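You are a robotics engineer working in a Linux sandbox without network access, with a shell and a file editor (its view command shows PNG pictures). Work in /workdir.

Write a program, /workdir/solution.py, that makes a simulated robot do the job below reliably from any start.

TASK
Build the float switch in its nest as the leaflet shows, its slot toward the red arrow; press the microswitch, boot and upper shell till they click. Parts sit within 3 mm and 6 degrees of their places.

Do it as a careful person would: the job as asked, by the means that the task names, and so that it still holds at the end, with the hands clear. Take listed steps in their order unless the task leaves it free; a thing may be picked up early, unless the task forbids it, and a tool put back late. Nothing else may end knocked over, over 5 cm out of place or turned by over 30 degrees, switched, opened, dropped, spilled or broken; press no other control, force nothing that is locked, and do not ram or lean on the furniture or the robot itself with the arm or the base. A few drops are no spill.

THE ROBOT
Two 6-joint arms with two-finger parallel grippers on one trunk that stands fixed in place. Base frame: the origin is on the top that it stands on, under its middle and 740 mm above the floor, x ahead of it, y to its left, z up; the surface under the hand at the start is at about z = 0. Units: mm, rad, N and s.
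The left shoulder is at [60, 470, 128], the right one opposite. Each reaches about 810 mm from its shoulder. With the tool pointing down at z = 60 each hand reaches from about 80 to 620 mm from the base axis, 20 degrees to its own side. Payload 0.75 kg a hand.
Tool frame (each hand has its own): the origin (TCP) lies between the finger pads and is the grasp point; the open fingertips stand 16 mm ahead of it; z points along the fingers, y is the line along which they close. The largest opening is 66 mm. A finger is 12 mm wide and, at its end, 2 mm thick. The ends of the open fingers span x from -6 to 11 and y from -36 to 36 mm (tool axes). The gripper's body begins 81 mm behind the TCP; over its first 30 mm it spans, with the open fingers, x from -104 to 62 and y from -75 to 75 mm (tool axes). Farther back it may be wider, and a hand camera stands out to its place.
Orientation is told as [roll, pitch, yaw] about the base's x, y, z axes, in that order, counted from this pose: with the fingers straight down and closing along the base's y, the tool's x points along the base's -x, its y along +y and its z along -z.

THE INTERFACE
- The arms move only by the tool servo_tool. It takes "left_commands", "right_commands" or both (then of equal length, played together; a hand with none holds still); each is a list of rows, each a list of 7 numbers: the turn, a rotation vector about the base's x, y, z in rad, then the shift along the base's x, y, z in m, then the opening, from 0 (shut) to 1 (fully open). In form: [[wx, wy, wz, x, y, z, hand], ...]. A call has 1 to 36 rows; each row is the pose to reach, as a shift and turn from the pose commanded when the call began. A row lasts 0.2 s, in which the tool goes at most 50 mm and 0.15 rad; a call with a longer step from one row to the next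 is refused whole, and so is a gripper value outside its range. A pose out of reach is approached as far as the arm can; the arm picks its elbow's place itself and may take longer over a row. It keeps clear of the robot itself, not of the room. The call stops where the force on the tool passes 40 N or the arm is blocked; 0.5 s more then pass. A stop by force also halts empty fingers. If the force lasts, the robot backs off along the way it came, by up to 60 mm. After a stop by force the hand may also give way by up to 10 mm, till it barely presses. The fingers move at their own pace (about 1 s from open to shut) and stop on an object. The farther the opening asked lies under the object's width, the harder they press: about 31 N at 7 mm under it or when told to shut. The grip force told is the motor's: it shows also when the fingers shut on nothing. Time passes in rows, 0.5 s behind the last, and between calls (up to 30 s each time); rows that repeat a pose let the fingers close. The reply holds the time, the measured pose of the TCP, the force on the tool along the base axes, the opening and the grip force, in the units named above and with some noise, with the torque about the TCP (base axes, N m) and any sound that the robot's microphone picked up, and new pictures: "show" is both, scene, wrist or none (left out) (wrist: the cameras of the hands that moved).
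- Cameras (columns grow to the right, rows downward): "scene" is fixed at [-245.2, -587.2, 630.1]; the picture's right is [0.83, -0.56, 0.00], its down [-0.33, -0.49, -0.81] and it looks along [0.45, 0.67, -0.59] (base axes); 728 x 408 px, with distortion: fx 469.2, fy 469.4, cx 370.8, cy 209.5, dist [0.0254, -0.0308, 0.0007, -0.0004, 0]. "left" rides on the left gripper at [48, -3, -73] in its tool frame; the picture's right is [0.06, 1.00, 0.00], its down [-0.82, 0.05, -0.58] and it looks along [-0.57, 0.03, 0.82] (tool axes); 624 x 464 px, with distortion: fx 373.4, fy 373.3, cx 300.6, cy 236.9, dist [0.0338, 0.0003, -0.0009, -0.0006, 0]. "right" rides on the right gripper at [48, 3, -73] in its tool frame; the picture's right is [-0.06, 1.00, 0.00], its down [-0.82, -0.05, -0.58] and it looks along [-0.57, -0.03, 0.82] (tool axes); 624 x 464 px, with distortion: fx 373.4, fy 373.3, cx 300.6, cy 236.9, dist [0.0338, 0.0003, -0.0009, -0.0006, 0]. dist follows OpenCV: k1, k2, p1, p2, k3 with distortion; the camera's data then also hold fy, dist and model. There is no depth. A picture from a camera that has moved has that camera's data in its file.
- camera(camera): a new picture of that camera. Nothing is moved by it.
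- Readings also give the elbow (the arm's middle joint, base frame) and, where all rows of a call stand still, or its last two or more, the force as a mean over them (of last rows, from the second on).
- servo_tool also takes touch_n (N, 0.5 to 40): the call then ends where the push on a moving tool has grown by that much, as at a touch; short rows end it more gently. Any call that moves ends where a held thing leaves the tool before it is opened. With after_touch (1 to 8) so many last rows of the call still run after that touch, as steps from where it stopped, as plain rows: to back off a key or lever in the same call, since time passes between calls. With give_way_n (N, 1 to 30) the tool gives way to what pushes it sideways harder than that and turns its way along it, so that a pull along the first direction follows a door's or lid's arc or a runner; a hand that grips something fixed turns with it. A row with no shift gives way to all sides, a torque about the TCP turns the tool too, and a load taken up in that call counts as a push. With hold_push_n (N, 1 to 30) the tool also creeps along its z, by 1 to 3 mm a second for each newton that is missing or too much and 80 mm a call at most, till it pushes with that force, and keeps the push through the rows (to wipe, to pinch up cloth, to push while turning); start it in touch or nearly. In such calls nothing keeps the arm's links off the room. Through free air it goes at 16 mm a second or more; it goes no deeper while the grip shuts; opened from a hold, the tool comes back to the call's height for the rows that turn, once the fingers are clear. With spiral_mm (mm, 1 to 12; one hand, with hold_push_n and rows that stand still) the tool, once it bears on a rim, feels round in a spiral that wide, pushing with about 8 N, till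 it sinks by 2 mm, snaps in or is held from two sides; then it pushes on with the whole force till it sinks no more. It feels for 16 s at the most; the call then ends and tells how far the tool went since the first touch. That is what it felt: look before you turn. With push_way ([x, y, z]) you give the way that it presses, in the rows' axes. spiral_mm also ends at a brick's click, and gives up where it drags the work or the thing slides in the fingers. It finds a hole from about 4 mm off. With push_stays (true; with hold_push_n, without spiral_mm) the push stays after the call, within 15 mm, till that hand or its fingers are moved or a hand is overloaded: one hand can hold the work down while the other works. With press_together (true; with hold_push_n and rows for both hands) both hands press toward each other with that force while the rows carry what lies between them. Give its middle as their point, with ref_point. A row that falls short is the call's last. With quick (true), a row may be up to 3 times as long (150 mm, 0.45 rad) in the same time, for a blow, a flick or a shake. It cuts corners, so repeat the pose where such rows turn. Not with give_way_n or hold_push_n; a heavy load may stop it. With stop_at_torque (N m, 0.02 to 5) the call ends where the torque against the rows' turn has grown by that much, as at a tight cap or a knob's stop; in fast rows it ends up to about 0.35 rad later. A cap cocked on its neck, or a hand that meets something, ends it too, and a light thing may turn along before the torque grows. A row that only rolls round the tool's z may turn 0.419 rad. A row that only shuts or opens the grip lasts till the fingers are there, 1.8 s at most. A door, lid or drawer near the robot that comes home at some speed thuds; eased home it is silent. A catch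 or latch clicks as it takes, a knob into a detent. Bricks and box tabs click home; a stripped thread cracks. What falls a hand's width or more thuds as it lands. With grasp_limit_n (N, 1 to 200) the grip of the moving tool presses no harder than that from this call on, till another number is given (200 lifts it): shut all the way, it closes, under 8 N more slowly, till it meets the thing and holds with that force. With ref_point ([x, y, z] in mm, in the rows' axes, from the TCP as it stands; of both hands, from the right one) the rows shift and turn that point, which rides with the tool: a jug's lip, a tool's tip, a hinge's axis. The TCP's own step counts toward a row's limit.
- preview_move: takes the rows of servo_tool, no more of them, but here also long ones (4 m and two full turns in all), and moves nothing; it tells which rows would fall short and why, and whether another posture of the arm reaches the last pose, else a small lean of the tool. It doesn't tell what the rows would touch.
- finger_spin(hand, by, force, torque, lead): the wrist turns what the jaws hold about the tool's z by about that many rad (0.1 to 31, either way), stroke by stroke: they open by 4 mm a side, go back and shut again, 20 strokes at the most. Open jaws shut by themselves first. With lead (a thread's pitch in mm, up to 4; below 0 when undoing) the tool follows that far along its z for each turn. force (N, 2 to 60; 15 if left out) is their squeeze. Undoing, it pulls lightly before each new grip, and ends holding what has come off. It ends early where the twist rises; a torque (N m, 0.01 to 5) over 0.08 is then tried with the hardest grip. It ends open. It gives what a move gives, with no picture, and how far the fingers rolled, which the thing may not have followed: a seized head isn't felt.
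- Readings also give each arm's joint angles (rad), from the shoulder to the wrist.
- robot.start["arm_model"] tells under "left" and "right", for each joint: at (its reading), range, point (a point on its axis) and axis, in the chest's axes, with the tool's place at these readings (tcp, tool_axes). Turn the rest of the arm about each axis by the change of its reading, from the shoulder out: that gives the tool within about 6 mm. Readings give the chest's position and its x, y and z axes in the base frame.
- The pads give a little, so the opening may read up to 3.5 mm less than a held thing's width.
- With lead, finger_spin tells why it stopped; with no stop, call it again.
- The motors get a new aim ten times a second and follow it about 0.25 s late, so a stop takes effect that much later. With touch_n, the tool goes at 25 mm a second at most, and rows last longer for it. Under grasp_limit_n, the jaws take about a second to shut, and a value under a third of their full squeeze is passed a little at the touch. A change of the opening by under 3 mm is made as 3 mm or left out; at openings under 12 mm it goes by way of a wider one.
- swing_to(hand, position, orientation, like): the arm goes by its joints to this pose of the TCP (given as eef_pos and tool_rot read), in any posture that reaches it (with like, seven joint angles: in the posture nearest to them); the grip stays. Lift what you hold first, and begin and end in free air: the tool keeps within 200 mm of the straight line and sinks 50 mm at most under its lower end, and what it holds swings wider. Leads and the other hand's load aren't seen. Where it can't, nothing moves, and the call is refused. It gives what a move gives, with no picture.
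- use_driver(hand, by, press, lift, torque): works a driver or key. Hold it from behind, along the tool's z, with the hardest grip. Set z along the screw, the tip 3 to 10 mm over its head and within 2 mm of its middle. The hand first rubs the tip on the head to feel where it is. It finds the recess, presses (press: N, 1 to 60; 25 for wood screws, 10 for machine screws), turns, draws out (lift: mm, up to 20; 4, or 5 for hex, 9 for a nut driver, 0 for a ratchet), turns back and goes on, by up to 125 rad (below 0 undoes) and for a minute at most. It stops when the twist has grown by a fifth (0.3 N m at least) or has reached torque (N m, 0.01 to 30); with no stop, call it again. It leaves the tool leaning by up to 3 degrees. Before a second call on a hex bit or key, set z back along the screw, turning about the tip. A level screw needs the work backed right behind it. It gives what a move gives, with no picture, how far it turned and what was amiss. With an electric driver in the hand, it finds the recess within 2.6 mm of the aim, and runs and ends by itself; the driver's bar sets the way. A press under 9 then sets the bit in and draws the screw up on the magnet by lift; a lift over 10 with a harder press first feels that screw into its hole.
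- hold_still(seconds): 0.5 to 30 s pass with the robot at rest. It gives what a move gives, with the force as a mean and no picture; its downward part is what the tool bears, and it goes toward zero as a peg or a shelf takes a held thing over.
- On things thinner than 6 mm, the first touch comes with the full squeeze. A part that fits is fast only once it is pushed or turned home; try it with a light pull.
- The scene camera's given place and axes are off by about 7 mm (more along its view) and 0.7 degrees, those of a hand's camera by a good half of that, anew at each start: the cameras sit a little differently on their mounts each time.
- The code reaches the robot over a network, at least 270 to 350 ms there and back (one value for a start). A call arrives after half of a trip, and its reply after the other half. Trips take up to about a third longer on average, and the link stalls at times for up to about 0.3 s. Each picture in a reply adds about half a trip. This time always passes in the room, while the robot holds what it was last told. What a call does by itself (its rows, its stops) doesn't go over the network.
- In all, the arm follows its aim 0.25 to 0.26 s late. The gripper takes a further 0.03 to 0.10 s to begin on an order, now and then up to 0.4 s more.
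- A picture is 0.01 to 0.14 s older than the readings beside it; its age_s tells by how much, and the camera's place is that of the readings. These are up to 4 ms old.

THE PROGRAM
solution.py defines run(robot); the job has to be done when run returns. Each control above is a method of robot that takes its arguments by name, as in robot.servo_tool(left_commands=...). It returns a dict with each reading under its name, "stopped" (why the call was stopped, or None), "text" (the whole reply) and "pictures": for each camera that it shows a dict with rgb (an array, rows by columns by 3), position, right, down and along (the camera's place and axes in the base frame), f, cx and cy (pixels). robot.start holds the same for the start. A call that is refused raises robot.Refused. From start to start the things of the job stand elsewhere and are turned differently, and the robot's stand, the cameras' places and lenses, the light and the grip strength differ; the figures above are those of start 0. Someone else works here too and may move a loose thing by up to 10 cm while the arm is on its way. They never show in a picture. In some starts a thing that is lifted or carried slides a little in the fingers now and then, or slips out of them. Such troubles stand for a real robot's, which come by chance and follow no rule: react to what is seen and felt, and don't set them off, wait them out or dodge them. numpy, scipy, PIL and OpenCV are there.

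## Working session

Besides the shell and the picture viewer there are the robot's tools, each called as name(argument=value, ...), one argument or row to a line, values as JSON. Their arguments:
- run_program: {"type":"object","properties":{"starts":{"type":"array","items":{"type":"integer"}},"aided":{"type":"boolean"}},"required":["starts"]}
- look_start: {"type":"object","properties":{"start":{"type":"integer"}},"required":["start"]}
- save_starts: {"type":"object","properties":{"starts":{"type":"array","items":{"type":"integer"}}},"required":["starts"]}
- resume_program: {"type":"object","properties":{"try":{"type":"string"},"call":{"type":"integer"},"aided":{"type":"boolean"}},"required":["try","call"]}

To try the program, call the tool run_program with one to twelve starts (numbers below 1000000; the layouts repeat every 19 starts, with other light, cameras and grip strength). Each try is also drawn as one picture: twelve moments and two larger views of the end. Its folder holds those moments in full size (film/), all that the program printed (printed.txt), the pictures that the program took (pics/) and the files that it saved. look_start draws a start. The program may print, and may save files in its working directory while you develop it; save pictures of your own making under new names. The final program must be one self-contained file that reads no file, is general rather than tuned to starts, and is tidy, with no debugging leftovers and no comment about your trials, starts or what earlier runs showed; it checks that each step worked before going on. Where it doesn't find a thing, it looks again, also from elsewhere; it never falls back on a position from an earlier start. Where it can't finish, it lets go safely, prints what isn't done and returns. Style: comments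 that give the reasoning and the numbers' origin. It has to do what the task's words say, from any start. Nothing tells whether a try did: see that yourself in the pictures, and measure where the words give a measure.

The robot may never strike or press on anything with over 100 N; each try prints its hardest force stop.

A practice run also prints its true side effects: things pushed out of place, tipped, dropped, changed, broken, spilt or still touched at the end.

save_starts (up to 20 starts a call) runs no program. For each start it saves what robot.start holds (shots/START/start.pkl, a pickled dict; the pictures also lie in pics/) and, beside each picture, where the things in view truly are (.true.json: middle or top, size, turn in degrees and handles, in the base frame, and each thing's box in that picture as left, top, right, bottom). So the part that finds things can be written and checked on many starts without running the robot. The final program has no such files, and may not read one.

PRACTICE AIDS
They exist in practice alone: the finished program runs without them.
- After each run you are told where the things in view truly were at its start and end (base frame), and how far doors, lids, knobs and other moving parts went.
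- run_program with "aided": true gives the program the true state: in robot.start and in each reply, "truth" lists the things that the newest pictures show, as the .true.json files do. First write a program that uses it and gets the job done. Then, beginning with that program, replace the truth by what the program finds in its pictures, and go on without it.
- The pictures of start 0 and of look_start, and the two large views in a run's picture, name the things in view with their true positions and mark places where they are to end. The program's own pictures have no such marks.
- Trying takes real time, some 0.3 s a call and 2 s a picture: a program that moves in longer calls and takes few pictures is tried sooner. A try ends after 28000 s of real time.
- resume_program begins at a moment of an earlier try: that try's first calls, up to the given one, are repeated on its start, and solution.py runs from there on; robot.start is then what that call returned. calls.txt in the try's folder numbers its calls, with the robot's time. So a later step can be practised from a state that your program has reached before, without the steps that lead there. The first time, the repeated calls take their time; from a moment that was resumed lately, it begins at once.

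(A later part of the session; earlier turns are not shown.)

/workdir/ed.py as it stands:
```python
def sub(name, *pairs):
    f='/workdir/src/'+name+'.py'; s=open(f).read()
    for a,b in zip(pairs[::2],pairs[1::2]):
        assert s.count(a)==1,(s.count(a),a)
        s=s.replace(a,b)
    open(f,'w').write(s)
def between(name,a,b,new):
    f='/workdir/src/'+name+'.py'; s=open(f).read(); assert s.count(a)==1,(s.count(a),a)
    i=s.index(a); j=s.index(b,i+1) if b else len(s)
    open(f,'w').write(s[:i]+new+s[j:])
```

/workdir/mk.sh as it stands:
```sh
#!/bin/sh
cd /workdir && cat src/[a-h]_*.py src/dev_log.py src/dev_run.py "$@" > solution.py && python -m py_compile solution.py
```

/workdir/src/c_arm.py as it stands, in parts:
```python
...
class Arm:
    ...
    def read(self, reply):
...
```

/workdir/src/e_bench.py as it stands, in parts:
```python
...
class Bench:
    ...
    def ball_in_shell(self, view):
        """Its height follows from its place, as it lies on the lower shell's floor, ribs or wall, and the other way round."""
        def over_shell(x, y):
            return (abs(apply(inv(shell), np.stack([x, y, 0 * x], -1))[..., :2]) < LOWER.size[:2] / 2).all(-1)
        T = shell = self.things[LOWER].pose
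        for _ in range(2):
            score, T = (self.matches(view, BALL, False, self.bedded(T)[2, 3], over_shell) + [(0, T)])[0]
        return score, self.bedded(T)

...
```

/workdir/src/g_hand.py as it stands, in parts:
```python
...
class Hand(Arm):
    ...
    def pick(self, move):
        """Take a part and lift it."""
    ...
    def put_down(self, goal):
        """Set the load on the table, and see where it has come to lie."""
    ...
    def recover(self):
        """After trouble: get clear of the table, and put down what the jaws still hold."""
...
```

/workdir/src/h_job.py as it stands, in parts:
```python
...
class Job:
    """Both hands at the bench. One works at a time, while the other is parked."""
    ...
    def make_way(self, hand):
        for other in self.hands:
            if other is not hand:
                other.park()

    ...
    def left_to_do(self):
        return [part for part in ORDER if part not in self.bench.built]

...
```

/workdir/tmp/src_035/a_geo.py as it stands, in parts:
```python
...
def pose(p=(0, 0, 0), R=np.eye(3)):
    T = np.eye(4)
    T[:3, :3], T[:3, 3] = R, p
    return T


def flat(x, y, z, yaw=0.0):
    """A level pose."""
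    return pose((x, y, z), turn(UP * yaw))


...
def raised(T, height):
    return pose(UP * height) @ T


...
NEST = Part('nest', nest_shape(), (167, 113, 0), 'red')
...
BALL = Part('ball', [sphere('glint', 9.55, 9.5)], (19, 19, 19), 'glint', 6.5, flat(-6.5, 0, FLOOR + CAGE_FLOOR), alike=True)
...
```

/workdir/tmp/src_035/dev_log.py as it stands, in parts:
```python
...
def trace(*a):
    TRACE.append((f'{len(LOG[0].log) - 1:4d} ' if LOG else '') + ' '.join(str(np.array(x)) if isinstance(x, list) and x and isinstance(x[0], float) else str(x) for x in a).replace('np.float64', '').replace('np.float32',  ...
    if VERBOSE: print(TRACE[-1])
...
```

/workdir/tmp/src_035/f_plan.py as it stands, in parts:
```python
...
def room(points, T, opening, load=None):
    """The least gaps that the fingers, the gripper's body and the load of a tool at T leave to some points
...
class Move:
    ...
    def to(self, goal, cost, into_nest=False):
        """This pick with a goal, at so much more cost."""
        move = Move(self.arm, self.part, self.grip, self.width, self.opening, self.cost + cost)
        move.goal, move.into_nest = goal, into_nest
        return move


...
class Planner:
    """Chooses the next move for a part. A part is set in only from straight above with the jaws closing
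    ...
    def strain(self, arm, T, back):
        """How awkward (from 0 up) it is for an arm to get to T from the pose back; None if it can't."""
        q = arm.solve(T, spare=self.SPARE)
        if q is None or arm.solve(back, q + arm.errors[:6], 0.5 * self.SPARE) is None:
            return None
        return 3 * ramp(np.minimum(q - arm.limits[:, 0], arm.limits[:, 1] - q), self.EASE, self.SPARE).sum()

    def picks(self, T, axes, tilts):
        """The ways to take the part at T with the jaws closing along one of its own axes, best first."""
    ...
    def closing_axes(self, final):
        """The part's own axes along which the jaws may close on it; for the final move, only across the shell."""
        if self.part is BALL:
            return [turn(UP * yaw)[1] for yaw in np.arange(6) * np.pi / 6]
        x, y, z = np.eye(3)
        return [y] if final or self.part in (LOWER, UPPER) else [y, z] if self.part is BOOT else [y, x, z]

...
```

```bash
cd /workdir && cat src/f_plan.py src/c_arm.py
```

```text
# ---------------------------------------------------------------- where a hand can go

# The gripper's body as the robot's description gives it, taken to go on like that up to the
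# wrist, and a 42 mm camera round the camera's place.
BODY = [np.vstack([rect(83, 75, z, x=-21) for z in (-200, -81)]), np.vstack([rect(19, 24, z, x=47) for z in (-100, -61)])]
FINGER = finger_shape(0, -81)[0][1]
BODY_HULLS, FINGER_HULL = [hull(corners) for corners in BODY], hull(FINGER)


def room(points, T, opening, load=None):
    """The least gaps that the fingers, the gripper's body and the load of a tool at T leave to some points
    and to the table."""
    def gap(planes, others, corners):
        least = (others @ planes[:, :3].T + planes[:, 3]).max(1).min(initial=99)
        return min(least, apply(T, corners)[:, 2].min())
    points = apply(inv(T), points)
    points = points[(abs(points + [0, 0, 60]) < [130, 100, 150]).all(1)]  # a box round the hand
    folded = np.c_[points[:, 0], abs(points[:, 1]) - opening / 2, points[:, 2]]
    fingers = gap(FINGER_HULL, folded, FINGER)
    body = min(gap(planes, points, corners) for planes, corners in zip(BODY_HULLS, BODY))
    if not load:
        return fingers, body, 99
    near = apply(inv(load.pose), points)
    near = near[norm(near, axis=1) < load.part.reach + 45]
    return fingers, body, gap(load.part.hull, near, apply(load.pose, load.part.mesh.corners))


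class Move:
    """One pick and place: the tool's pose in the part's frame, the part's width between the jaws
    (0: it is only touched from above), the opening to come with, and where the part goes: a pose
    on the table or, into the nest, one like Part.place."""

    def __init__(self, arm, part, grip, width, opening, cost):
        self.arm, self.part, self.grip, self.width, self.opening, self.cost = arm, part, grip, width, opening, cost
        self.goal, self.into_nest = None, False

    def to(self, goal, cost, into_nest=False):
        """This pick with a goal, at so much more cost."""
        move = Move(self.arm, self.part, self.grip, self.width, self.opening, self.cost + cost)
        move.goal, move.into_nest = goal, into_nest
        return move


def cheapest(moves):
    return min(filter(None, moves), key=lambda move: move.cost, default=None)


class Planner:
    """Chooses the next move for a part. A part is set in only from straight above with the jaws closing
    across the shell. Where no hand can take it like that, it is first put down elsewhere, or stood up.
    Costs weigh what makes a move less sure: a joint at its limit, tight jaws or a tight body cost 3 each,
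    a radian of lean 4, and having gone wrong before 2."""

    BACK = 50.0  # mm from which a hand comes in along its fingers: the part is then in full view
    RELAY = 4.0  # what putting a part down on the way costs
    # For each joint, rad from its limits: what must be left for corrections of some mm, and from where on it is at ease.
    SPARE, EASE = np.array([[0.02, 0.08, 0.2, 0.08, 0.06, 0.12], [0.09, 0.3, 0.6, 0.4, 0.2, 0.5]])

    def __init__(self, bench, arms, part):
        self.bench, self.arms, self.part = bench, arms, part
        self.points, self.leaflet = bench.obstacles(part), apply(bench.things[LEAFLET].pose, LEAFLET.skin)

    def strain(self, arm, T, back):
        """How awkward (from 0 up) it is for an arm to get to T from the pose back; None if it can't."""
        q = arm.solve(T, spare=self.SPARE)
        if q is None or arm.solve(back, q + arm.errors[:6], 0.5 * self.SPARE) is None:
            return None
        return 3 * ramp(np.minimum(q - arm.limits[:, 0], arm.limits[:, 1] - q), self.EASE, self.SPARE).sum()

    def picks(self, T, axes, tilts):
        """The ways to take the part at T with the jaws closing along one of its own axes, best first."""
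        part, moves = self.part, []
        up = np.round(T[2, :3] / abs(T[2, :3]).max() * 0.51)  # the one of its own axes that points up most
        # A shell may be taken off its middle and, among other things, a part by its top.
        alongs = (0, 20, -20) if part in (LOWER, UPPER) else (0,)
        rises = (0, 4, 8) if self.bench.askew(part, T) and part not in (LOWER, BALL) else (0,)
        for axis, sign, tilt, along, rise in product(axes, (1, -1), np.radians(tilts), alongs, rises):
            if abs(axis @ up) > 0.1:
                continue
            R = turn(axis * sign * tilt) @ np.transpose([cross(axis * sign, -up), axis * sign, -up])
            # The lower corner of a leaning fingertip stays 3 mm over the table, and the tip 4 mm under the part's top.
            tip = np.array([along, 0, max(part.grip, 3 + 5 * abs(np.sin(tilt)))]) if up[2] > 0 else part.middle
            tip = tip + up * min(rise, abs(up) @ part.size / 2 - 4 - up @ (tip - part.middle))
            grip, width = pose(tip - R @ TIP, R), part.size[np.argmax(abs(axis))]
            for arm in self.arms:
                strain = self.strain(arm, T @ grip, T @ grip @ pose(-UP * self.BACK))
                if strain is None:
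                    continue
                # The hand arrives within about 2 mm: open as wide as leaves the fingers' backs that much room.
                for play in (14, 10, 7, 5):
                    opening = min(width + play, FULL_OPENING)
                    fingers, body, _ = room(self.points, T @ grip, opening)
                    if fingers > min(2.4, (play - 3) / 4):
                        cost = strain + 4 * abs(tilt) + abs(along) / 8 + rise + ramp(play, 14, 5) * 3 + ramp(body, 20, 4) * 3
                        cost += 2 * sum(old.arm is arm and apart(old.grip, grip, 40) < 5 for old in self.bench.failures)
                        moves += [Move(arm, part, grip, width, opening, cost)] * bool(body > 4)
                        break
        return sorted(moves, key=lambda move: move.cost)

    def closing_axes(self, final):
        """The part's own axes along which the jaws may close on it; for the final move, only across the shell."""
        if self.part is BALL:
            return [turn(UP * yaw)[1] for yaw in np.arange(6) * np.pi / 6]
        x, y, z = np.eye(3)
        return [y] if final or self.part in (LOWER, UPPER) else [y, z] if self.part is BOOT else [y, x, z]

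    def direct(self, T):
        """The best move from T straight into the nest, or None."""
        part, moves = self.part, []
        place = self.bench.things[NEST].pose @ part.place
        for move in self.picks(T, self.closing_axes(True), [0]) if T[2, 2] > 0.9 else ():
            # The ball goes in with whichever of its axes the jaws close along across the shell.
            squared = flat(0, 0, 0, np.arctan2(move.grip[0, 1], move.grip[1, 1]) if part is BALL else 0)
            for spin in (squared, squared @ HALF_TURN)[:1 + part.alike]:
                tool = place @ spin @ move.grip
                strain = self.strain(move.arm, tool, raised(tool, 40))
                if strain is not None and room(self.leaflet, tool, 0)[1] > 5:
                    moves.append(move.to(part.place @ spin, strain, True))
        return cheapest(moves)

    def spots(self, T):
        """Free places on the table as (cost, place), those first that are little out of the way from T
        to the nest, have 45 mm of room all round and lie in the middle of the hands' reach."""
        places, nest = np.mgrid[150:430:30.0, -360:361:30.0].reshape(2, -1).T, self.bench.things[NEST].pose[:2, 3]
        low = self.points[self.points[:, 2] < 60][::3, :2]
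        gaps = np.array([norm(low - place, axis=1).min() for place in places]) - self.part.reach
        detour = norm(places - T[:2, 3], axis=1) + norm(places - nest, axis=1) - norm(nest - T[:2, 3])
        costs = (detour + 4 * np.maximum(45 - gaps, 0) + 0.3 * abs(places[:, 0] - 300)) / 70
        return [(costs[k], places[k]) for k in np.argsort(costs) if gaps[k] > 12 and self.bench.on_table(*places[k])]

    def landing(self, move, goal):
        """The move, ending on the table at goal; None if the hand doesn't get there."""
        tool = goal @ move.grip
        strain = self.strain(move.arm, tool, raised(tool, 40))
        if strain is not None:
            fingers, body, _ = room(self.points, tool, move.width + 10)
            if fingers > 2.4 and body > 6:
                return move.to(goal, self.RELAY + strain + ramp(body, 20, 6) * 3)
        return None

    def carries(self, T, rest):
        """The picks at T with which the part can be put down in the resting pose rest. For a quarter turn
        the hand leans one way to take it and the other way to put it down."""
        axes = [axis for axis in self.closing_axes(False) if abs(rest[2, :3] @ axis) < 0.5]
        tilts = (40, 47, 50) if rest[2, :3] @ T[2, :3] < 0.5 else (0, 12, 22, 30, 35, 40, 44)
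        moves = self.picks(T, axes, sorted({sign * tilt for tilt in tilts for sign in (1, -1)}))
        # The gripper's body meets the table at a lean of some 50 degrees, toward its wide side sooner.
        moves = [move for move in moves if (rest @ move.grip)[2, 2] < -np.cos(np.radians(51))]
        return [move for move in moves if room(np.empty((0, 3)), rest @ move.grip, 0)[1] > 6][:24]

    def relay(self, moves, rest, spots, then=None, best=None):
        """The cheapest of some picks and spots to put the part down at, counting the move then(goal) that follows."""
        found = 0
        for (detour, spot), yaw in product(spots if moves else (), np.arange(12) * np.pi / 6):
            # Something a little cheaper isn't worth a long search.
            bound = best.cost - detour - 1 - 0.3 * found if best else np.inf
            if bound < moves[0].cost + self.RELAY:
                break
            goal = flat(*spot, 0, yaw) @ rest
            move = next(filter(None, (self.landing(move, goal) for move in moves if move.cost + self.RELAY < bound)), None)
            following = then(goal) if then and move and move.cost < bound else None
            if move and (following or not then):
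                best, found = cheapest([best, move.to(goal, detour + (following.cost if then else 0))]), found + 1
        return best

    def same_rest(self, T):
        """The resting pose that is most like T."""
        return rested(self.part, pose(-T[:3, :3] @ self.part.middle, T[:3, :3]))

    def upright_pick(self, T):
        return cheapest(self.picks(T, self.closing_axes(True), [0]))

    def stand_up(self, T, spots=None):
        """The move that turns the part by a quarter toward upright, on the spot unless others are given."""
        upright, on_end, *_ = resting_poses(self.part, True)
        rest = on_end if T[2, 2] < -0.5 or self.part is BOOT and abs(T[2, 1]) > 0.5 else upright
        then = (self.direct if spots else self.upright_pick) if rest is upright else None
        return self.relay(self.carries(T, rest), rest, spots or [(0, apply(T, self.part.middle)[:2])], then)

    def way_out(self, move, T):
        """Where to put down a part that is in the hand at T, lying as it is most nearly held."""
        return self.relay([move], self.same_rest(T), self.spots(T))

    def drag(self, T, spots):
        """Beside the trunk a hand gets to a part only leaning away from it, and its jaws may then not close
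        across the part. It can still press its shut fingertips on the part's top and draw it to a free spot."""
        part, moves, middle = self.part, [], apply(T, self.part.middle)
        low, skin = cKDTree(self.points[self.points[:, 2] < 2 * middle[2]]), apply(T, part.skin[::4])

        def clear(tool, shift):
            return all(min(room(self.points, pose(step) @ tool, 0)) > 6 and low.query(skin + step)[0].min() > 5
                       for step in np.linspace(0, 1, 20)[1:, None] * shift)
        alongs = (0, 30, -30) if part in (LOWER, UPPER) else (0,)
        for arm, lean, along in product(self.arms, np.radians([25, 32, 39, 46, 52]), alongs):
            # It leans square to the first joint's limit, and about the jaws' line, so that the pads touch.
            R = turn(UP * arm.sign * (np.pi / 2 - SWIVEL[1])) @ tool_turn(0, (0, lean))
            tool = pose(middle * [1, 1, 2] + along * T[:3, 0] - R @ TIP, R)
            strain = self.strain(arm, tool, tool @ pose(-UP * self.BACK))
            if strain is not None:
                moves.append(Move(arm, part, inv(T) @ tool, 0, 40, strain + 4 * lean + abs(along) / 20))
        nearest = sorted((spot for _, spot in spots), key=lambda spot: norm(spot - middle[:2]))[:12]
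        for spot, move in product(nearest, sorted(moves, key=lambda move: move.cost)):
            shift = np.r_[spot - middle[:2], 0]
            end = pose(shift) @ T @ move.grip
            if self.strain(move.arm, end, raised(end, 50)) is not None and clear(T @ move.grip, shift):
                return move.to(pose(shift) @ T, 0)
        return None

    def touch_ball(self):
        """The move that has the shut fingertips on top of the ball in its cage."""
        moves = []
        for arm, spin in product(self.arms, (np.eye(4), HALF_TURN)):
            grip = spin @ pose(UP * BALL.size[2], DOWN) @ pose(-TIP)
            tool = self.bench.home(BALL) @ grip
            strain = self.strain(arm, tool, raised(tool, 30))
            moves += [Move(arm, BALL, grip, 0, 40, strain)] * (strain is not None)
        return cheapest(moves)

    def plan(self, clear_away=False):
        """The best next move, or None. A part that is only to be cleared away doesn't go into the nest."""
        T = self.bench.things[self.part].pose
        rest, spots = self.same_rest(T), self.spots(T)
        if T[2, 2] < 0.7:
            move = self.stand_up(T, spots) or self.relay(self.carries(T, rest), rest, spots, self.stand_up)
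        else:
            direct = None if clear_away else self.direct(T)
            if direct and direct.cost < self.RELAY:
                return direct
            moves = self.carries(T, rest)
            move = self.relay(moves, rest, spots, self.direct, direct) or self.relay(moves, rest, spots, self.upright_pick)
        return move or self.drag(T, spots)


# ---------------------------------------------------------------- the arms

JOINTS = [0, 1, 3, 4, 5, 6]        # the third of the seven readings is no joint
DOWN = np.diag([-1.0, 1.0, -1.0])  # the tool's axes at roll = pitch = yaw = 0
FULL_OPENING = 66.0
# preview_move finds the robot's body in the way outside these angles of the first joint, less 0.02.
SWIVEL = (-1.0, 1.325)
# For each joint, measured in free moves and by pressing on the table: the angle by which it sags and that by which
# friction holds it back, each as a constant and per lever (see Arm.levers), and its stiffness in N mm per rad.
SAG = np.array([[0, 2.4, 0, 1.4, 0, 0], [0, -15.9, -6.5, -21, 0, 0]]) / 1000
FRICTION = np.array([[2.7, 4.2, 7.0, 2.6, 3.6, 2.7], [0, 9.1, 0, 0, 0, 0]]) / 1000
STIFFNESS = np.array([200, 185, 480, 37, 74, 37]) * 1000.0


def tool_turn(yaw=0.0, lean=(0.0, 0.0)):
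    """The tool's axes, pointing down, turned by yaw and then leant about the base's x and y."""
    return turn([*lean, 0]) @ turn(UP * yaw) @ DOWN


def eased(steps):
    """Shares of a move up to 1 that start and end gently, none larger than 1 / steps."""
    count = int(1.6 * steps) + 1
    shares = np.arange(1, count + 1) / count
    return shares - 0.1 * np.sin(2 * np.pi * shares)


class Arm:
    """One arm. q are the motors' angles; the true angles differ by errors that Scene estimates.
    Moves are worked out joint by joint, since each joint sags and sticks in its own way."""

    # How large the errors may be: the joints' offsets (which put the hand 2 to 6 degrees off), the camera's
    # turn and shift on its mount (0.35 degrees, 5 mm), and each joint's flex per lever of the hand's weight.
    DOUBT = np.array([0.04] * 6 + [0.006] * 3 + [5] * 3 + [0.001] + [0.02] * 4 + [0.001])

    def __init__(self, robot, side):
        self.robot, self.side, self.sign = robot, side, 1 if side == 'left' else -1
        start, model = robot.start, robot.start['arm_model'][side]
        chest = pose(start['chest position'], squared_up(start['chest axes']))
        self.home = np.array(model['at'])[JOINTS]
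        self.limits = np.array(model['range'])[JOINTS] + [0.1, -0.1]
        self.limits[0] = SWIVEL
        self.limits[3, :], self.limits[4, 0] = (-1.5, 1.5), 0.3  # clear of the wrist's singular, straight posture
        self.limits[2, 0] = 0.3  # and of the stretched one, where the elbow loses its say
        self.pivots = apply(chest, np.array(model['point'])[JOINTS])
        self.axes = np.array([chest[:3, :3] @ axis / norm(axis) for axis in np.array(model['axis'])[JOINTS]])
        self.home_tool = chest @ pose(model['tcp'], squared_up(model['tool_axes']))
        self.errors, self.slop = np.zeros(len(self.DOUBT)), np.zeros(6)
        # For each joint: command - angle = constant + sag * lever + friction * direction, learnt as it goes.
        self.lag = np.c_[SAG.T, np.ones(6)]
        self.lag_doubt = np.array([np.diag([0.003, 0.002, 0.12]) ** 2] * 6)
        self.command, self.command_known, self.aimed_opening = None, False, FULL_OPENING
        self.table_tone, self.load, self.heard = None, None, ''
        self.read(start)
        camera = start['pictures'][side]
        axes = squared_up([camera[key] for key in ('right', 'down', 'along')])
        self.mount = inv(self.chain(self.q)[0]) @ pose(camera['position'], axes)

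    def chain(self, angles):
        """The tool's pose, and each joint's axis and pivot, at these angles."""
        R, p, axes, pivots = np.eye(3), np.zeros(3), np.empty((6, 3)), np.empty((6, 3))
        for k, change in enumerate(angles - self.home):
            axes[k], pivots[k] = R @ self.axes[k], R @ self.pivots[k] + p
            R = R @ turn(self.axes[k] * change)
            p = pivots[k] - R @ self.pivots[k]
        return pose(p, R) @ self.home_tool, axes, pivots

    def levers(self, angles):
        """The lever that the hand's weight, taken to lie in the gripper's body, has on each joint, in units of 300 mm."""
        T, axes, pivots = self.chain(angles)
        return -cross(axes, apply(T, [-20, 0, -110]) - pivots)[:, 2] / 300

    def inverse(self, T, angles):
        """Newton's method from angles to the ones that give the pose T; None if there are none."""
        for _ in range(25):
            now, axes, pivots = self.chain(angles)
            change = np.linalg.solve(np.c_[axes, cross(axes, now[:3, 3] - pivots)].T, step_to(T, now))
            angles = angles + change * min(1, 0.4 / max(abs(change).max(), 1e-9))
            if abs(change).max() < 1e-4:
                return angles
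        return None

    def true_angles(self, q):
        return q + self.errors[:6] + self.errors[12:] * self.levers(q + self.errors[:6])

    def tool(self, q=None):
        """Where the tool truly is, or would be at the motor angles q."""
        return self.chain(self.true_angles(self.q if q is None else q) + self.slop)[0]

    def camera_mount(self):
        return nudged(self.mount, self.errors[6:12])

    def solve(self, T, near=None, spare=0.0):
        """Motor angles that truly put the tool at T, or None where it can't get to with spare rad in hand."""
        if near is None:
            # Start elbow up and swivelled toward the wrist, which lies 200 mm behind the tool and reaches 615 mm.
            wrist = apply(T, [0, 0, -200]) - self.pivots[1]
            swivel = np.arctan2(-self.sign * wrist[1], wrist[0])
            if norm(wrist) > 615 or swivel > SWIVEL[1] + 0.15:
                return None
            near = np.r_[swivel, 0.3, 1.6, 0, 1.2, 0]
            near[5] = turn_of(inv(self.chain(near)[0]) @ T)[2] * np.sign(self.axes[5] @ self.home_tool[:3, 2])
        angles = self.inverse(T, near)
        if angles is None:
            return None
        q = angles - self.slop - self.errors[:6] - self.errors[12:] * self.levers(angles)
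        return q if ((q > self.limits[:, 0] + spare) & (q < self.limits[:, 1] - spare)).all() else None

    def solve_near(self, T, q, beyond):
        """Like solve, for a small move from q that may pass the limits by beyond rad, as they have some in hand."""
        q = self.solve(T, q + self.errors[:6], -beyond)
        if q is None:
            raise Trouble(f'the {self.side} arm has no straight way there')
        return q

    def read(self, reply):
        roll, pitch, yaw = reply[self.side + '_tool_rot']
        T = pose(reply[self.side + '_eef_pos'], turn([0, 0, yaw]) @ turn([0, pitch, 0]) @ turn([roll, 0, 0]) @ DOWN)
        # The pose is told more finely than the angles are, but doesn't fix those of a stretched arm.
        told = np.array(reply[self.side + '_joint angles'])[JOINTS]
        finer = self.inverse(T, told)
        self.q = finer if finer is not None and abs(finer - told).max() < 0.03 else told
        self.reply, self.opening = reply, reply[self.side + '_opening']
        self.heard += str(reply.get('heard', ''))

    def call(self, control, **arguments):
        try:
            self.read(getattr(self.robot, control)(**arguments))
        except self.robot.Refused as refusal:
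            raise Trouble(f'the robot refused a move ({refusal})') from refusal

    def swing(self, q):
        """Go by swing_to. It is the one move that leaves the commanded pose known, which rows count from."""
        T = self.chain(q + self.sag(q))[0]
        R = T[:3, :3] @ DOWN
        angles = np.arctan2(R[2, 1], R[2, 2]), -np.arcsin(R[2, 0]), np.arctan2(R[1, 0], R[0, 0])
        self.call('swing_to', hand=self.side, position=T[:3, 3].tolist(), orientation=list(map(float, angles)),
                  like=np.insert(q, 2, 0).tolist())
        self.command, self.command_known = q + self.sag(q), True

    def sag(self, q):
        return self.lag[:, 0] + self.lag[:, 1] * self.levers(q)

    def friction(self, q):
        return FRICTION[0] + FRICTION[1] * abs(self.levers(q))

    def send(self, commands, look=False):
        """Play joint commands as rows, within servo_tool's 0.15 rad and 50 mm a row and 36 rows a call."""
        rows = [self.command]
        for goal in commands:
            start, step = rows[-1], step_to(self.chain(goal)[0], self.chain(rows[-1])[0])
            count = int(max(norm(step[:3]) / 0.14, norm(step[3:]) / 45)) + 1
            rows += [start + (goal - start) * (k + 1) / count for k in range(count)]
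        for first in range(1, len(rows), 36):
            batch, origin = rows[first:first + 36], self.chain(self.command)[0]
            steps = [step_to(self.chain(row)[0], origin) / [1, 1, 1, 1000, 1000, 1000] for row in batch]
            played = [[*map(float, step), float(self.aimed_opening) / FULL_OPENING] for step in steps]
            show = 'wrist' if look and first + 36 >= len(rows) else 'none'
            self.call('servo_tool', show=show, **{self.side + '_commands': played})
            self.command = batch[-1]
            if self.reply['stopped'] or 'out of reach' in self.reply['text']:
                # The commanded pose has become the measured one, from which the arm may have sagged since.
                self.command, self.command_known = self.q + self.sag(self.q) / 2, False
                raise Trouble(f"the {self.side} arm stopped short: {self.reply['stopped'] or 'out of reach'}")

    def lead(self, q, ways):
        """The command that drags each joint to q against its friction, coming this way."""
        return q + self.sag(q) + self.lag[:, 2] * self.friction(q) * ways

    def follow(self, path, look=False, free=True, press=0.0):
        """Take the motors through a list of angles, pressing down with press N on the way. At the end the
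        command goes back to the middle of the band in which friction holds each joint, so that it rests.
        Only a move through free air tells how the joints lag."""
        steps = np.diff(np.vstack([self.q, *path]), axis=0)
        ways = np.sign(steps) * (abs(steps).sum(0) > 0.0006)  # under half an encoder step, a joint is left alone
        commands = [self.lead(q, way) + (self.push(q, press) if press else 0) for q, way in zip(path, ways)]
        self.send(commands + [commands[-1]] * 2 + [self.lead(path[-1], 0)], look)  # two rows let the arm catch up
        if free and self.command_known:
            self.learn(path[-1], ways[-1], abs(steps).sum(0).max())

    def learn(self, goal, ways, distance):
        """One Kalman step per joint on how far it fell short. Joints stop with a scatter of 0.002 rad,
        and the farther the arm has gone, the less holds of what was learnt before."""
        for k, (lever, way, friction) in enumerate(zip(self.levers(goal), ways, self.friction(goal))):
            doubt, slope = self.lag_doubt[k], np.array([1, lever, way * friction])
            doubt[0, 0] += 0.0005 ** 2 + (0.003 * min(distance, 1)) ** 2
            gain = doubt @ slope / (slope @ doubt @ slope + 0.002 ** 2) * abs(way)
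            self.lag[k] += gain * np.clip(goal[k] - self.q[k], -0.02, 0.02)
            doubt -= np.outer(gain, slope @ doubt)

    def line(self, goal, stride, start=None):
        """Angles along the straight line from the angles start to the pose goal, about stride mm apart."""
        path = [self.q if start is None else start]
        origin = self.tool(path[0])
        step = step_to(goal, origin)
        for share in eased(max(norm(step[3:]) / stride, norm(step[:3]) / 0.1)):
            path.append(self.solve_near(nudged(origin, step * share), path[-1], 0.012))
        return path[1:]

    def go(self, goal, stride=5.0, look=False, free=True):
        """Go straight to a pose, at stride mm a row."""
        self.follow(self.line(goal, stride), look, free)

    def push(self, q, force):
        """How far beyond the angles q the soft joints must be aimed for the fingertips to press down with force N."""
        T, axes, pivots = self.chain(self.true_angles(q))
        return -cross(axes, apply(T, TIP) - pivots)[:, 2] * force / STIFFNESS

    def jaws(self, opening, look=False):
        self.aimed_opening = float(np.clip(opening, 0, FULL_OPENING))
        self.send([self.command] * 2, look)
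```

```bash
cd /workdir && python - <<'E'
from ed import *
sub('e_bench', """Its height follows from its place, as it lies on the lower shell's floor, ribs or wall, and the other way round.""",
"""Its height follows from its place, on the lower shell's floor, ribs or wall, and the other way round.""")
E
cat > src/x_ball.py <<'E'


# dev experiment: put the ball somewhere awkward once the cage is in, forget it, and go on
_left = Job.next_part
def next_part(self, tries):
    b = self.bench
    if self.left_to_do()[0] is BALL and BALL in b.things and not getattr(self, 'placed', 0):
        self.placed = 1
        k = int(abs(self.hands[0].mount[0, 3]) * 1000) % 4
        k = int(open('/workdir/tmp/xk').read()); open('/workdir/tmp/xk', 'w').write(str(k + 1))
        at = [(-74.5, 0, 3.2), (10, 47.5, 0.3), (73, 20, 0.3), (-30, -47.5, 0.3), (-73, 25, 0.3), (50, -47.5, .3)][k % 6]
        N = b.things[NEST].pose
        P = Planner(b, self.hands, BALL)
        T = b.things[BALL].pose
        best = None
        for m in P.picks(T, P.closing_axes(False), [0]):
            for yaw in np.arange(12) * np.pi / 6:
                g = N @ flat(*at, yaw)
                tool = g @ m.grip
                s = P.strain(m.arm, tool, raised(tool, 40))
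                if s is None: continue
                f = room(P.points, tool, m.width + 10)[0]
                c = m.cost + s + 3 * max(0, 4 - f)
                if best is None or c < best[0]: best = (c, m.to(g, 0))
        trace('EXPERIMENT', at, best and best[0])
        if best:
            m = best[1]; self.make_way(m.arm)
            try:
                m.arm.pick(m); m.arm.put_down(m.goal)
            except Trouble as t:
                trace('XTROUBLE', t); m.arm.recover()
            trace('EXPERIMENT placed', m.goal[:3, 3], b.things[BALL].pose[:3, 3] if BALL in b.things else None)
            b.things.pop(BALL, None); b.last_seen.pop(BALL, None)
    return _left(self, tries)
Job.next_part = next_part
E
echo 0 > tmp/xk; ./mk.sh src/x_ball.py && echo ok
```

```text
ok
```

run_program(
  starts=[11,15,13,16,2,4],
  aided=true,
)

```text
start 11: the program ran to its end; ended at 821 s after 257 calls; force stops 0; side effects: none; picture: runs/036_start11/film.png
truly, at the start (base frame, mm): lower float shell middle [340.0, -69.0, 8.0], turned 88.0 degrees; ballast weight middle [198.0, 7.0, 12.0], turned 65.0 degrees; ball cage middle [271.0, 161.0, 11.0], turned -5.0 degrees; steel ball middle [255.0, -90.0, 18.0], turned -41.0 degrees; microswitch middle [145.0, -157.0, 6.0], turned 176.0 degrees; cable boot middle [230.0, -302.0, 11.0], turned -107.0 degrees; upper float shell middle [10.0, -135.0, 16.0], turned -96.0 degrees; float switch leaflet middle [534.0, -91.0, 133.0], turned -100.0 degrees
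truly, at the end (base frame, mm): lower float shell middle [241.0, -129.0, 16.0], turned -90.0 degrees; ballast weight middle [241.0, -90.0, 24.0], turned 90.0 degrees; ball cage middle [240.0, -123.0, 23.0], turned 90.0 degrees; microswitch middle [241.0, -152.0, 22.0], turned -90.0 degrees; cable boot middle [241.0, -179.0, 23.0], turned -90.0 degrees; upper float shell middle [241.0, -129.0, 33.0], turned -90.0 degrees; float switch leaflet middle [534.0, -91.0, 133.0], turned -100.0 degrees
Trying again: the weight lies elsewhere than was thought.
The float switch is built.
 257 END cpu 91 clock 820.5 pics 154

start 15: the program ran to its end; ended at 698 s after 195 calls; force stops 0; side effects: none; picture: runs/036_start15/film.png
truly, at the start (base frame, mm): lower float shell middle [182.0, 200.0, 8.0], turned 89.0 degrees; ballast weight middle [324.0, 132.0, 12.0], turned -50.0 degrees; ball cage middle [169.0, 82.0, 11.0], turned -36.0 degrees; steel ball middle [291.0, 56.0, 18.0], turned 118.0 degrees; microswitch middle [408.0, 92.0, 6.0], turned 127.0 degrees; cable boot middle [212.0, -176.0, 11.0], turned -89.0 degrees; upper float shell middle [323.0, -158.0, 16.0], turned -114.0 degrees; float switch leaflet middle [572.0, 74.0, 133.0], turned -89.0 degrees
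truly, at the end (base frame, mm): lower float shell middle [290.0, 19.0, 16.0], turned -90.0 degrees; ballast weight middle [290.0, 58.0, 24.0], turned -90.0 degrees; ball cage middle [289.0, 26.0, 23.0], turned -90.0 degrees; steel ball middle [310.0, -53.0, 18.0], turned -152.0 degrees; microswitch middle [408.0, 92.0, 6.0], turned 127.0 degrees; cable boot middle [212.0, -176.0, 11.0], turned -89.0 degrees; upper float shell middle [323.0, -158.0, 16.0], turned -114.0 degrees
Trying again: the ball is not to be seen where it was.
Trying again: the ball is not to be seen where it was.
Trying again: the ball is not to be seen where it was.
Trying again: the ball is not to be seen where it was.
Trying again: the ball is not to be seen where it was.
Trying again: the ball is not to be seen where it was.
Trying again: the ball is not to be seen where it was.
Trying again: the ball is not to be seen where it was.
Trying again: the ball is not to be seen where it was.
Not done, as the ball would not go in. Still to go in: ball, microswitch, boot, upper shell.
 195 END cpu 98 clock 697.8 pics 149

start 13: the program ran to its end; ended at 803 s after 261 calls; force stops 0; side effects: none; picture: runs/036_start13/film.png
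truly, at the start (base frame, mm): lower float shell middle [248.0, 84.0, 8.0], turned -90.0 degrees; ballast weight middle [314.0, 61.0, 12.0], turned 101.0 degrees; ball cage middle [87.0, 54.0, 11.0], turned 55.0 degrees; steel ball middle [253.0, 102.0, 14.0], turned 179.0 degrees; microswitch middle [211.0, -194.0, 6.0], turned -108.0 degrees; cable boot middle [266.0, -245.0, 11.0], turned 17.0 degrees; upper float shell middle [115.0, -125.0, 16.0], turned 31.0 degrees; float switch leaflet middle [509.0, -82.0, 133.0], turned -72.0 degrees
truly, at the end (base frame, mm): lower float shell middle [291.0, -80.0, 16.0], turned -90.0 degrees; ballast weight middle [290.0, -42.0, 24.0], turned 90.0 degrees; ball cage middle [290.0, -74.0, 23.0], turned 90.0 degrees; cable boot middle [291.0, -130.0, 23.0], turned -90.0 degrees; upper float shell middle [291.0, -80.0, 33.0], turned -90.0 degrees; float switch leaflet middle [509.0, -82.0, 133.0], turned -72.0 degrees
The float switch is built.
 261 END cpu 106 clock 803.1 pics 156

start 16: the program ran to its end; ended at 1412 s after 440 calls; force stops 0; side effects: none; picture: runs/036_start16/film.png
truly, at the start (base frame, mm): lower float shell middle [250.0, 221.0, 8.0], turned -29.0 degrees; ballast weight middle [276.0, 306.0, 12.0], turned -81.0 degrees; ball cage middle [197.0, 18.0, 11.0], turned 86.0 degrees; steel ball middle [292.0, 197.0, 22.0], turned 171.0 degrees; microswitch middle [311.0, -116.0, 6.0], turned -88.0 degrees; cable boot middle [297.0, -308.0, 11.0], turned -102.0 degrees; upper float shell middle [202.0, -93.0, 16.0], turned 150.0 degrees; float switch leaflet middle [453.0, 147.0, 133.0], turned -91.0 degrees
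truly, at the end (base frame, mm): lower float shell middle [290.0, 20.0, 16.0], turned -90.0 degrees; ballast weight middle [290.0, 59.0, 24.0], turned 90.0 degrees; ball cage middle [291.0, 27.0, 23.0], turned 90.0 degrees; steel ball middle [290.0, 26.0, 25.0], turned 80.0 degrees; microswitch middle [290.0, -3.0, 22.0], turned -90.0 degrees; cable boot middle [290.0, -30.0, 23.0], turned -90.0 degrees; upper float shell middle [290.0, 20.0, 33.0], turned -90.0 degrees; float switch leaflet middle [453.0, 147.0, 133.0], turned -91.0 degrees
The ball is not to be seen.
The ball is not to be seen.
Trying again: the ball is not to be seen where it was.
The ball is not to be seen.
The ball is not to be seen.
Trying again: the ball is not to be seen where it was.
The ball is not to be seen.
The ball is not to be seen.
Trying again: the ball is not to be seen where it was.
The ball is not to be seen.
The float switch is built.
 440 END cpu 128 clock 1411.6 pics 322

start 2: the program ran to its end; ended at 716 s after 224 calls; force stops 0; side effects: none; picture: runs/036_start2/film.png
truly, at the start (base frame, mm): lower float shell middle [163.0, 131.0, 8.0], turned 163.0 degrees; ballast weight middle [331.0, 133.0, 12.0], turned 69.0 degrees; ball cage middle [384.0, -2.0, 11.0], turned 170.0 degrees; steel ball middle [387.0, 108.0, 10.0], turned 152.0 degrees; microswitch middle [203.0, -174.0, 6.0], turned -58.0 degrees; cable boot middle [334.0, -78.0, 11.0], turned 28.0 degrees; upper float shell middle [151.0, -15.0, 16.0], turned 141.0 degrees; float switch leaflet middle [597.0, 36.0, 133.0], turned -97.0 degrees
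truly, at the end (base frame, mm): lower float shell middle [290.0, 20.0, 16.0], turned -90.0 degrees; ballast weight middle [290.0, 58.0, 24.0], turned -90.0 degrees; ball cage middle [290.0, 26.0, 23.0], turned 90.0 degrees; steel ball middle [291.0, 26.0, 25.0], turned -118.0 degrees; microswitch middle [290.0, -3.0, 22.0], turned -90.0 degrees; cable boot middle [290.0, -30.0, 23.0], turned -90.0 degrees; upper float shell middle [290.0, 20.0, 33.0], turned -90.0 degrees
Trying again: the ball is not to be seen where it was.
The float switch is built.
 224 END cpu 97 clock 715.7 pics 144

start 4: the program ran to its end; ended at 825 s after 257 calls; force stops 0; side effects: none; picture: runs/036_start4/film.png
truly, at the start (base frame, mm): lower float shell middle [123.0, 303.0, 8.0], turned 132.0 degrees; ballast weight middle [159.0, 69.0, 12.0], turned -96.0 degrees; ball cage middle [101.0, 14.0, 11.0], turned -25.0 degrees; steel ball middle [112.0, 119.0, 10.0], turned -90.0 degrees; microswitch middle [297.0, 172.0, 6.0], turned -12.0 degrees; cable boot middle [305.0, -72.0, 11.0], turned 11.0 degrees; upper float shell middle [136.0, -179.0, 16.0], turned -126.0 degrees; float switch leaflet middle [463.0, 142.0, 133.0], turned -94.0 degrees
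truly, at the end (base frame, mm): lower float shell middle [241.0, 71.0, 16.0], turned -90.0 degrees; ballast weight middle [240.0, 110.0, 24.0], turned -90.0 degrees; ball cage middle [240.0, 78.0, 23.0], turned -90.0 degrees; steel ball middle [241.0, 76.0, 25.0], turned 151.0 degrees; microswitch middle [241.0, 48.0, 22.0], turned -90.0 degrees; cable boot middle [241.0, 21.0, 23.0], turned -90.0 degrees; upper float shell middle [241.0, 71.0, 33.0], turned -90.0 degrees; float switch leaflet middle [463.0, 142.0, 133.0], turned -94.0 degrees
Trying again: the upper shell lies elsewhere than was thought.
The float switch is built.
 257 END cpu 94 clock 824.7 pics 145
```

```bash
cd /workdir && for s in 11 15 13 16 2 4; do echo "=== $s"; grep -n -E "EXPERIMENT|XTROUBLE|found ball|  ball |TROUBLE|MOVE ball" runs/036_start$s/trace.txt | cut -c1-170 | head -60; done
```

```text
=== 11
29:  38   found ball 0.93 [252.6 -95.2   8. ]
30:  38 MOVE ball right [270.    0.   -0.1] tilt 0 cost 8.6 at [252.6 -95.2   8. ]
31:  39     ball 0.9 [-2.2 -1.5  0.1]
33:  40     ball 0.9 [-1.  1.  0.]
35:  41     ball 0.9 [-1.  0. -0.]
42:  50     ball 0.8 [3.4 0.6 0.1]
77:  68 TROUBLE the weight lies elsewhere than was thought
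162: 115 EXPERIMENT (-74.5, 0, 3.2) 0.0
163: 116     ball 0.94 [0.  0.6 0. ]
165: 117     ball 0.9 [ 0.  -0.6  0. ]
167: 118     ball 0.84 [0.  0.6 0. ]
175: 128     ball 0.0 [  1.4 -61.1   3.8]
176: 128 EXPERIMENT placed [237.6 -59.9  11.4] None
177: 147   found ball 0.72 [237.7 -60.1  11.3]
178: 147 MOVE ball right into nest tilt 0 cost 0.0 at [237.7 -60.1  11.3]
179: 148     ball 0.82 [0.2 0.5 0.2]
181: 149     ball 0.76 [-0.4 -0.1 -0.1]
183: 150     ball 0.74 [-0.3 -0.1  0.1]
210: 161     ball in cage 0.058 0.84 -0.6 -2.0
323: 237     ball in cage 0.06 0.88 0.0 -0.0
=== 15
32:  38   found ball 0.98 [292.2  55.2   8.1]
33:  38 MOVE ball left [390.   30.   -0.1] tilt 0 cost 7.5 at [292.2  55.2   8.1]
34:  39     ball 0.83 [-1.8  0.9  0. ]
36:  40     ball 0.9 [-1. -2. -0.]
38:  41     ball 0.9 [0. 1. 0.]
45:  50     ball 0.94 [ 1.  -1.6  0.1]
155: 101 EXPERIMENT (73, 20, 0.3) 4.850202039573278
156: 102     ball 0.95 [0.  0.6 0. ]
158: 103     ball 0.95 [0. 0. 0.]
160: 104     ball 0.96 [ 0.  -0.6  0. ]
167: 113     ball 0 [-311.1   54.1   -8.3]
168: 113 EXPERIMENT placed [311.1 -54.1   8.3] None
169: 131   found ball 0.69 [315.6 -35.   22. ]
170: 131 MOVE ball right into nest tilt 0 cost 0.0 at [315.6 -35.   22. ]
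171: 133     ball 0.04 [-22.6  67.1  -6.7]
172: 133 TROUBLE the ball is not to be seen where it was
173: 134     ball 0.06 [-26.6  67.1  -6.7]
174: 135     ball 0.12 [-22.7  53.1  -6.8]
175: 136     ball 0.14 [-26.6  67.1  -6.7]
179: 157   found ball 0.69 [311.  -51.9  10.1]
180: 157 MOVE ball right into nest tilt 0 cost 0.0 at [311.  -51.9  10.1]
181: 159     ball 0 [-311.    51.9  -10.1]
182: 159 TROUBLE the ball is not to be seen where it was
183: 160     ball 0.07 [-18.   83.9   5.1]
184: 161     ball 0.11 [-18.   83.9   5.1]
185: 162     ball 0.74 [ 0.4 -2.3 -2.2]
189: 162 MOVE ball right into nest tilt 0 cost 0.0 at [311.4 -54.2   7.9]
190: 163     ball 0.14 [-22.4  85.3   7.3]
191: 163 TROUBLE the ball is not to be seen where it was
192: 164     ball 0.06 [-18.4  86.3   7.4]
193: 165     ball 0.12 [-18.4  86.3   7.4]
194: 166     ball 0.75 [0.4 0.2 0. ]
198: 166 MOVE ball right into nest tilt 0 cost 0.9 at [311.7 -54.    7.9]
199: 168     ball 0 [-311.7   54.    -7.9]
200: 168 TROUBLE the ball is not to be seen where it was
201: 169     ball 0.06 [-22.7  86.1   7.4]
202: 170     ball 0.11 [-18.7  86.1   7.4]
203: 171     ball 0.79 [-0.2  0.   0. ]
207: 171 MOVE ball right into nest tilt 0 cost 2.0 at [311.5 -54.    7.9]
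208: 172     ball 0.14 [-22.5  85.1   7.3]
209: 172 TROUBLE the ball is not to be seen where it was
210: 173     ball 0.07 [-18.5  86.1   7.3]
211: 174     ball 0.11 [-22.5  86.1   7.3]
212: 175     ball 0.74 [ 0.1 -0.2 -0. ]
216: 175 MOVE ball right into nest tilt 0 cost 2.9 at [311.6 -54.1   7.9]
217: 177     ball 0 [-311.6   54.1   -7.9]
218: 177 TROUBLE the ball is not to be seen where it was
219: 178     ball 0.07 [-22.6  86.2   7.4]
220: 179     ball 0.11 [-22.6  86.2   7.4]
221: 180     ball 0.76 [0.1 0.2 0. ]
225: 180 MOVE ball right into nest tilt 0 cost 3.0 at [311.6 -53.9   7.9]
226: 181     ball 0.27 [-23.6 -24.9  -7.9]
227: 181 TROUBLE the ball is not to be seen where it was
228: 183     ball 0.06 [-22.6  86.    7.3]
229: 184     ball 0.1 [-22.6  86.    7.3]
230: 185     ball 0.79 [ 0.  -0.5 -0.1]
234: 185 MOVE ball right into nest tilt 0 cost 3.0 at [311.7 -54.4   7.8]
235: 186     ball 0 [-311.7   54.4   -7.8]
236: 186 TROUBLE the ball is not to be seen where it was
237: 187     ball 0.07 [-22.7  86.5   7.4]
=== 13
32:  37   found ball 0.8 [255.4 101.2   4.1]
33:  37 MOVE ball left [180.    0.   -0.1] tilt 12 cost 9.5 at [255.4 101.2   4.1]
34:  38     ball 0.93 [0. 0. 0.]
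36:  39     ball 0.95 [-0.6 -0.6  0. ]
38:  40     ball 0.95 [ 0.6  0.  -0. ]
46:  51     ball 0.84 [ 0.2 -1.2  0.1]
168: 120 EXPERIMENT (50, -47.5, 0.3) 5.417766077609789
169: 121     ball 0.82 [0.  0.6 0. ]
171: 122     ball 0.75 [0. 0. 0.]
173: 123     ball 0.68 [-0.6  0.   0. ]
180: 132     ball 0.73 [ 0.5  0.2 -0.5]
181: 132 EXPERIMENT placed [ 243.9 -130.8    8.4] [ 244.4 -130.5    7.9]
182: 151   found ball 0.79 [ 244.9 -130.3    8. ]
183: 151 MOVE ball right into nest tilt 0 cost 1.3 at [ 244.9 -130.3    8. ]
184: 152     ball 0.71 [-0.4 -0.3 -0.1]
186: 153     ball 0.7 [0.2 0.  0. ]
188: 154     ball 0.68 [-0.2 -0.3 -0.1]
207: 162     ball in cage 0.069 0.87 -0.8 -2.0
320: 237     ball in cage 0.069 0.89 -0.2 -1.0
=== 16
30:  36   found ball 0.88 [293.4 195.8  14.9]
31:  36 MOVE ball left [210.  150.   -0.1] tilt 0 cost 5.5 at [293.4 195.8  14.9]
32:  38     ball 0.92 [ 3.6  0.  -0.1]
34:  39     ball 0.95 [-0.6  0.   0.1]
36:  40     ball 0.95 [ 0.  0. -0.]
43:  49     ball 0.91 [-1.6 -1.2  0.1]
171: 108 EXPERIMENT (-73, 25, 0.3) 5.699999999999996
172: 109     ball 0.94 [-0.6  1.2  0. ]
174: 110     ball 0.84 [0. 0. 0.]
176: 111     ball 0.82 [0. 0. 0.]
184: 121     ball 0.73 [-0.1 -0.7 -0.3]
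185: 121 EXPERIMENT placed [315.4  92.7   8.4] [315.3  92.    8.1]
186: 139   found ball 0.42 [317.1  67.1  26.7]
187: 159   found ball 0.41 [295.7 -27.7  22.9]
188: 179   found ball 0.63 [315.2 -32.5  21.8]
189: 179 MOVE ball right into nest tilt 0 cost 0.0 at [315.2 -32.5  21.8]
190: 182     ball 0.08 [-23.1  66.6  -6.6]
191: 182 TROUBLE the ball is not to be seen where it was
192: 184     ball 0.51 [ 0.4 99.3  9.3]
193: 185     ball 0.21 [ 21.4 -26.2 -21.8]
194: 186     ball 0.51 [  2.2 134.9 -21.8]
197: 205   found ball 0.58 [315.7  75.4  21.4]
198: 207     ball 0.53 [ 0.4 99.3  9.3]
199: 208     ball 0.2 [ 22.2 -25.4 -21.8]
200: 209     ball 0.53 [  1.6 134.3 -21.8]
203: 230   found ball 0.54 [315.7  74.7  21.8]
204: 232     ball 0.53 [ 1.  99.9  8.2]
205: 233     ball 0.54 [-1.  99.9 10.9]
206: 234     ball 0.52 [  2.2 134.3 -21.8]
209: 255   found ball 0.65 [307.  -28.   22.9]
210: 255 MOVE ball left into nest tilt 0 cost 0.0 at [307.  -28.   22.9]
211: 256     ball 0.13 [-15.   62.1  -7.7]
212: 256 TROUBLE the ball is not to be seen where it was
213: 259     ball 0.41 [ 7.4 95.4  9.6]
214: 260     ball 0.22 [ 29.5 -30.7 -22.9]
215: 261     ball 0.52 [ 11.  130.4 -22.9]
218: 280   found ball 0.45 [317.1  67.1  27.1]
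219: 282     ball 0.42 [ 7.4 96.   9.6]
220: 283     ball 0.21 [ 29.6 -29.9 -22.9]
221: 284     ball 0.51 [ 10.4 129.8 -22.9]
224: 305   found ball 0.56 [316.4  74.3  21.9]
225: 307     ball 0.44 [ 7.4 96.   9.6]
226: 308     ball 0.22 [ 30.4 -29.9 -22.9]
227: 309     ball 0.51 [ 10.4 129.8 -22.9]
230: 330   found ball 0.62 [308.1 -26.8  22.9]
231: 330 MOVE ball right into nest tilt 0 cost 0.0 at [308.1 -26.8  22.9]
232: 332     ball 0.17 [ 34.1 119.  -22.9]
233: 332 TROUBLE the ball is not to be seen where it was
234: 334     ball 0.43 [ 6.9 94.2  9. ]
235: 335     ball 0.21 [ 29.3 -31.1 -22.9]
236: 336     ball 0.48 [  8.7 128.  -22.9]
239: 355   found ball 0.33 [359.  -64.9   0. ]
240: 357     ball 0.41 [ 6.3 94.2  9.7]
241: 358     ball 0.21 [ 29.3 -31.1 -22.9]
242: 359     ball 0.7 [  6.8 117.8 -13.4]
245: 359 MOVE ball left into nest tilt 0 cost 0.0 at [314.9  91.    9.5]
246: 361     ball 0.76 [ 0.8  1.3 -1.4]
248: 362     ball 0.8 [-0.4 -0.1 -0. ]
250: 363     ball 0.76 [-0.1  0.  -0. ]
266: 370     ball in cage 0.064 0.91 0.4 2.0
=== 2
33:  38   found ball 0.91 [393.1 105.9   0. ]
148:  95 EXPERIMENT (10, 47.5, 0.3) 0.0
149:  97     ball 0.94 [-0.3  0.1  0. ]
151:  98     ball 0.94 [-0.6  0.   0. ]
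153:  99     ball 0.95 [0.6 0.  0. ]
160: 108     ball 0.33 [ 5.  -0.5 -8.3]
161: 108 EXPERIMENT placed [343.8   8.3   8.3] None
162: 126   found ball 0.8 [344.5   7.3   7.8]
163: 126 MOVE ball left into nest tilt 0 cost 0.0 at [344.5   7.3   7.8]
164: 127     ball 0.29 [ 25.3 -27.7  -7.8]
165: 127 TROUBLE the ball is not to be seen where it was
166: 128     ball 0.29 [ 27.1 -51.3  -7.8]
167: 129     ball 0.25 [-19.8 -85.8  -7.8]
168: 130     ball 0.76 [ 0.5 -0.  -0.1]
170: 130 MOVE ball left into nest tilt 0 cost 0.0 at [345.1   7.3   7.7]
171: 131     ball 0.87 [ 0.2  0.1 -0. ]
173: 132     ball 0.81 [-0.2  0.   0. ]
175: 133     ball 0.73 [ 0.3  0.1 -0.1]
190: 140     ball in cage 0.065 0.88 0.1 2.0
309: 204     ball in cage 0.065 0.89 0.3 2.0
=== 4
27:  36   found ball 0.82 [105.5 120.8   0. ]
171: 116 EXPERIMENT (-30, -47.5, 0.3) None
172: 116 MOVE ball left [150.  210.   -0.1] tilt 22 cost 7.9 at [105.5 120.8   0. ]
173: 117     ball 0.76 [1.7 3.2 0. ]
175: 118     ball 0.73 [-3.6 -1.8  0. ]
177: 119     ball 0.73 [3.6 2.4 0. ]
184: 128     ball 0.8 [-3.  -2.2  0.1]
185: 128 MOVE ball left into nest tilt 0 cost 0.1 at [147.  207.8   0. ]
186: 130     ball 0.89 [1.8 1.2 0. ]
188: 131     ball 0.93 [0.6 0.  0. ]
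190: 132     ball 0.93 [0. 0. 0.]
213: 141     ball in cage 0.052 0.86 0.2 2.0
327: 220     ball in cage 0.055 0.84 1.2 3.0
331: 222 TROUBLE the upper shell lies elsewhere than was thought
347: 236     ball in cage 0.054 0.86 1.2 3.0
```

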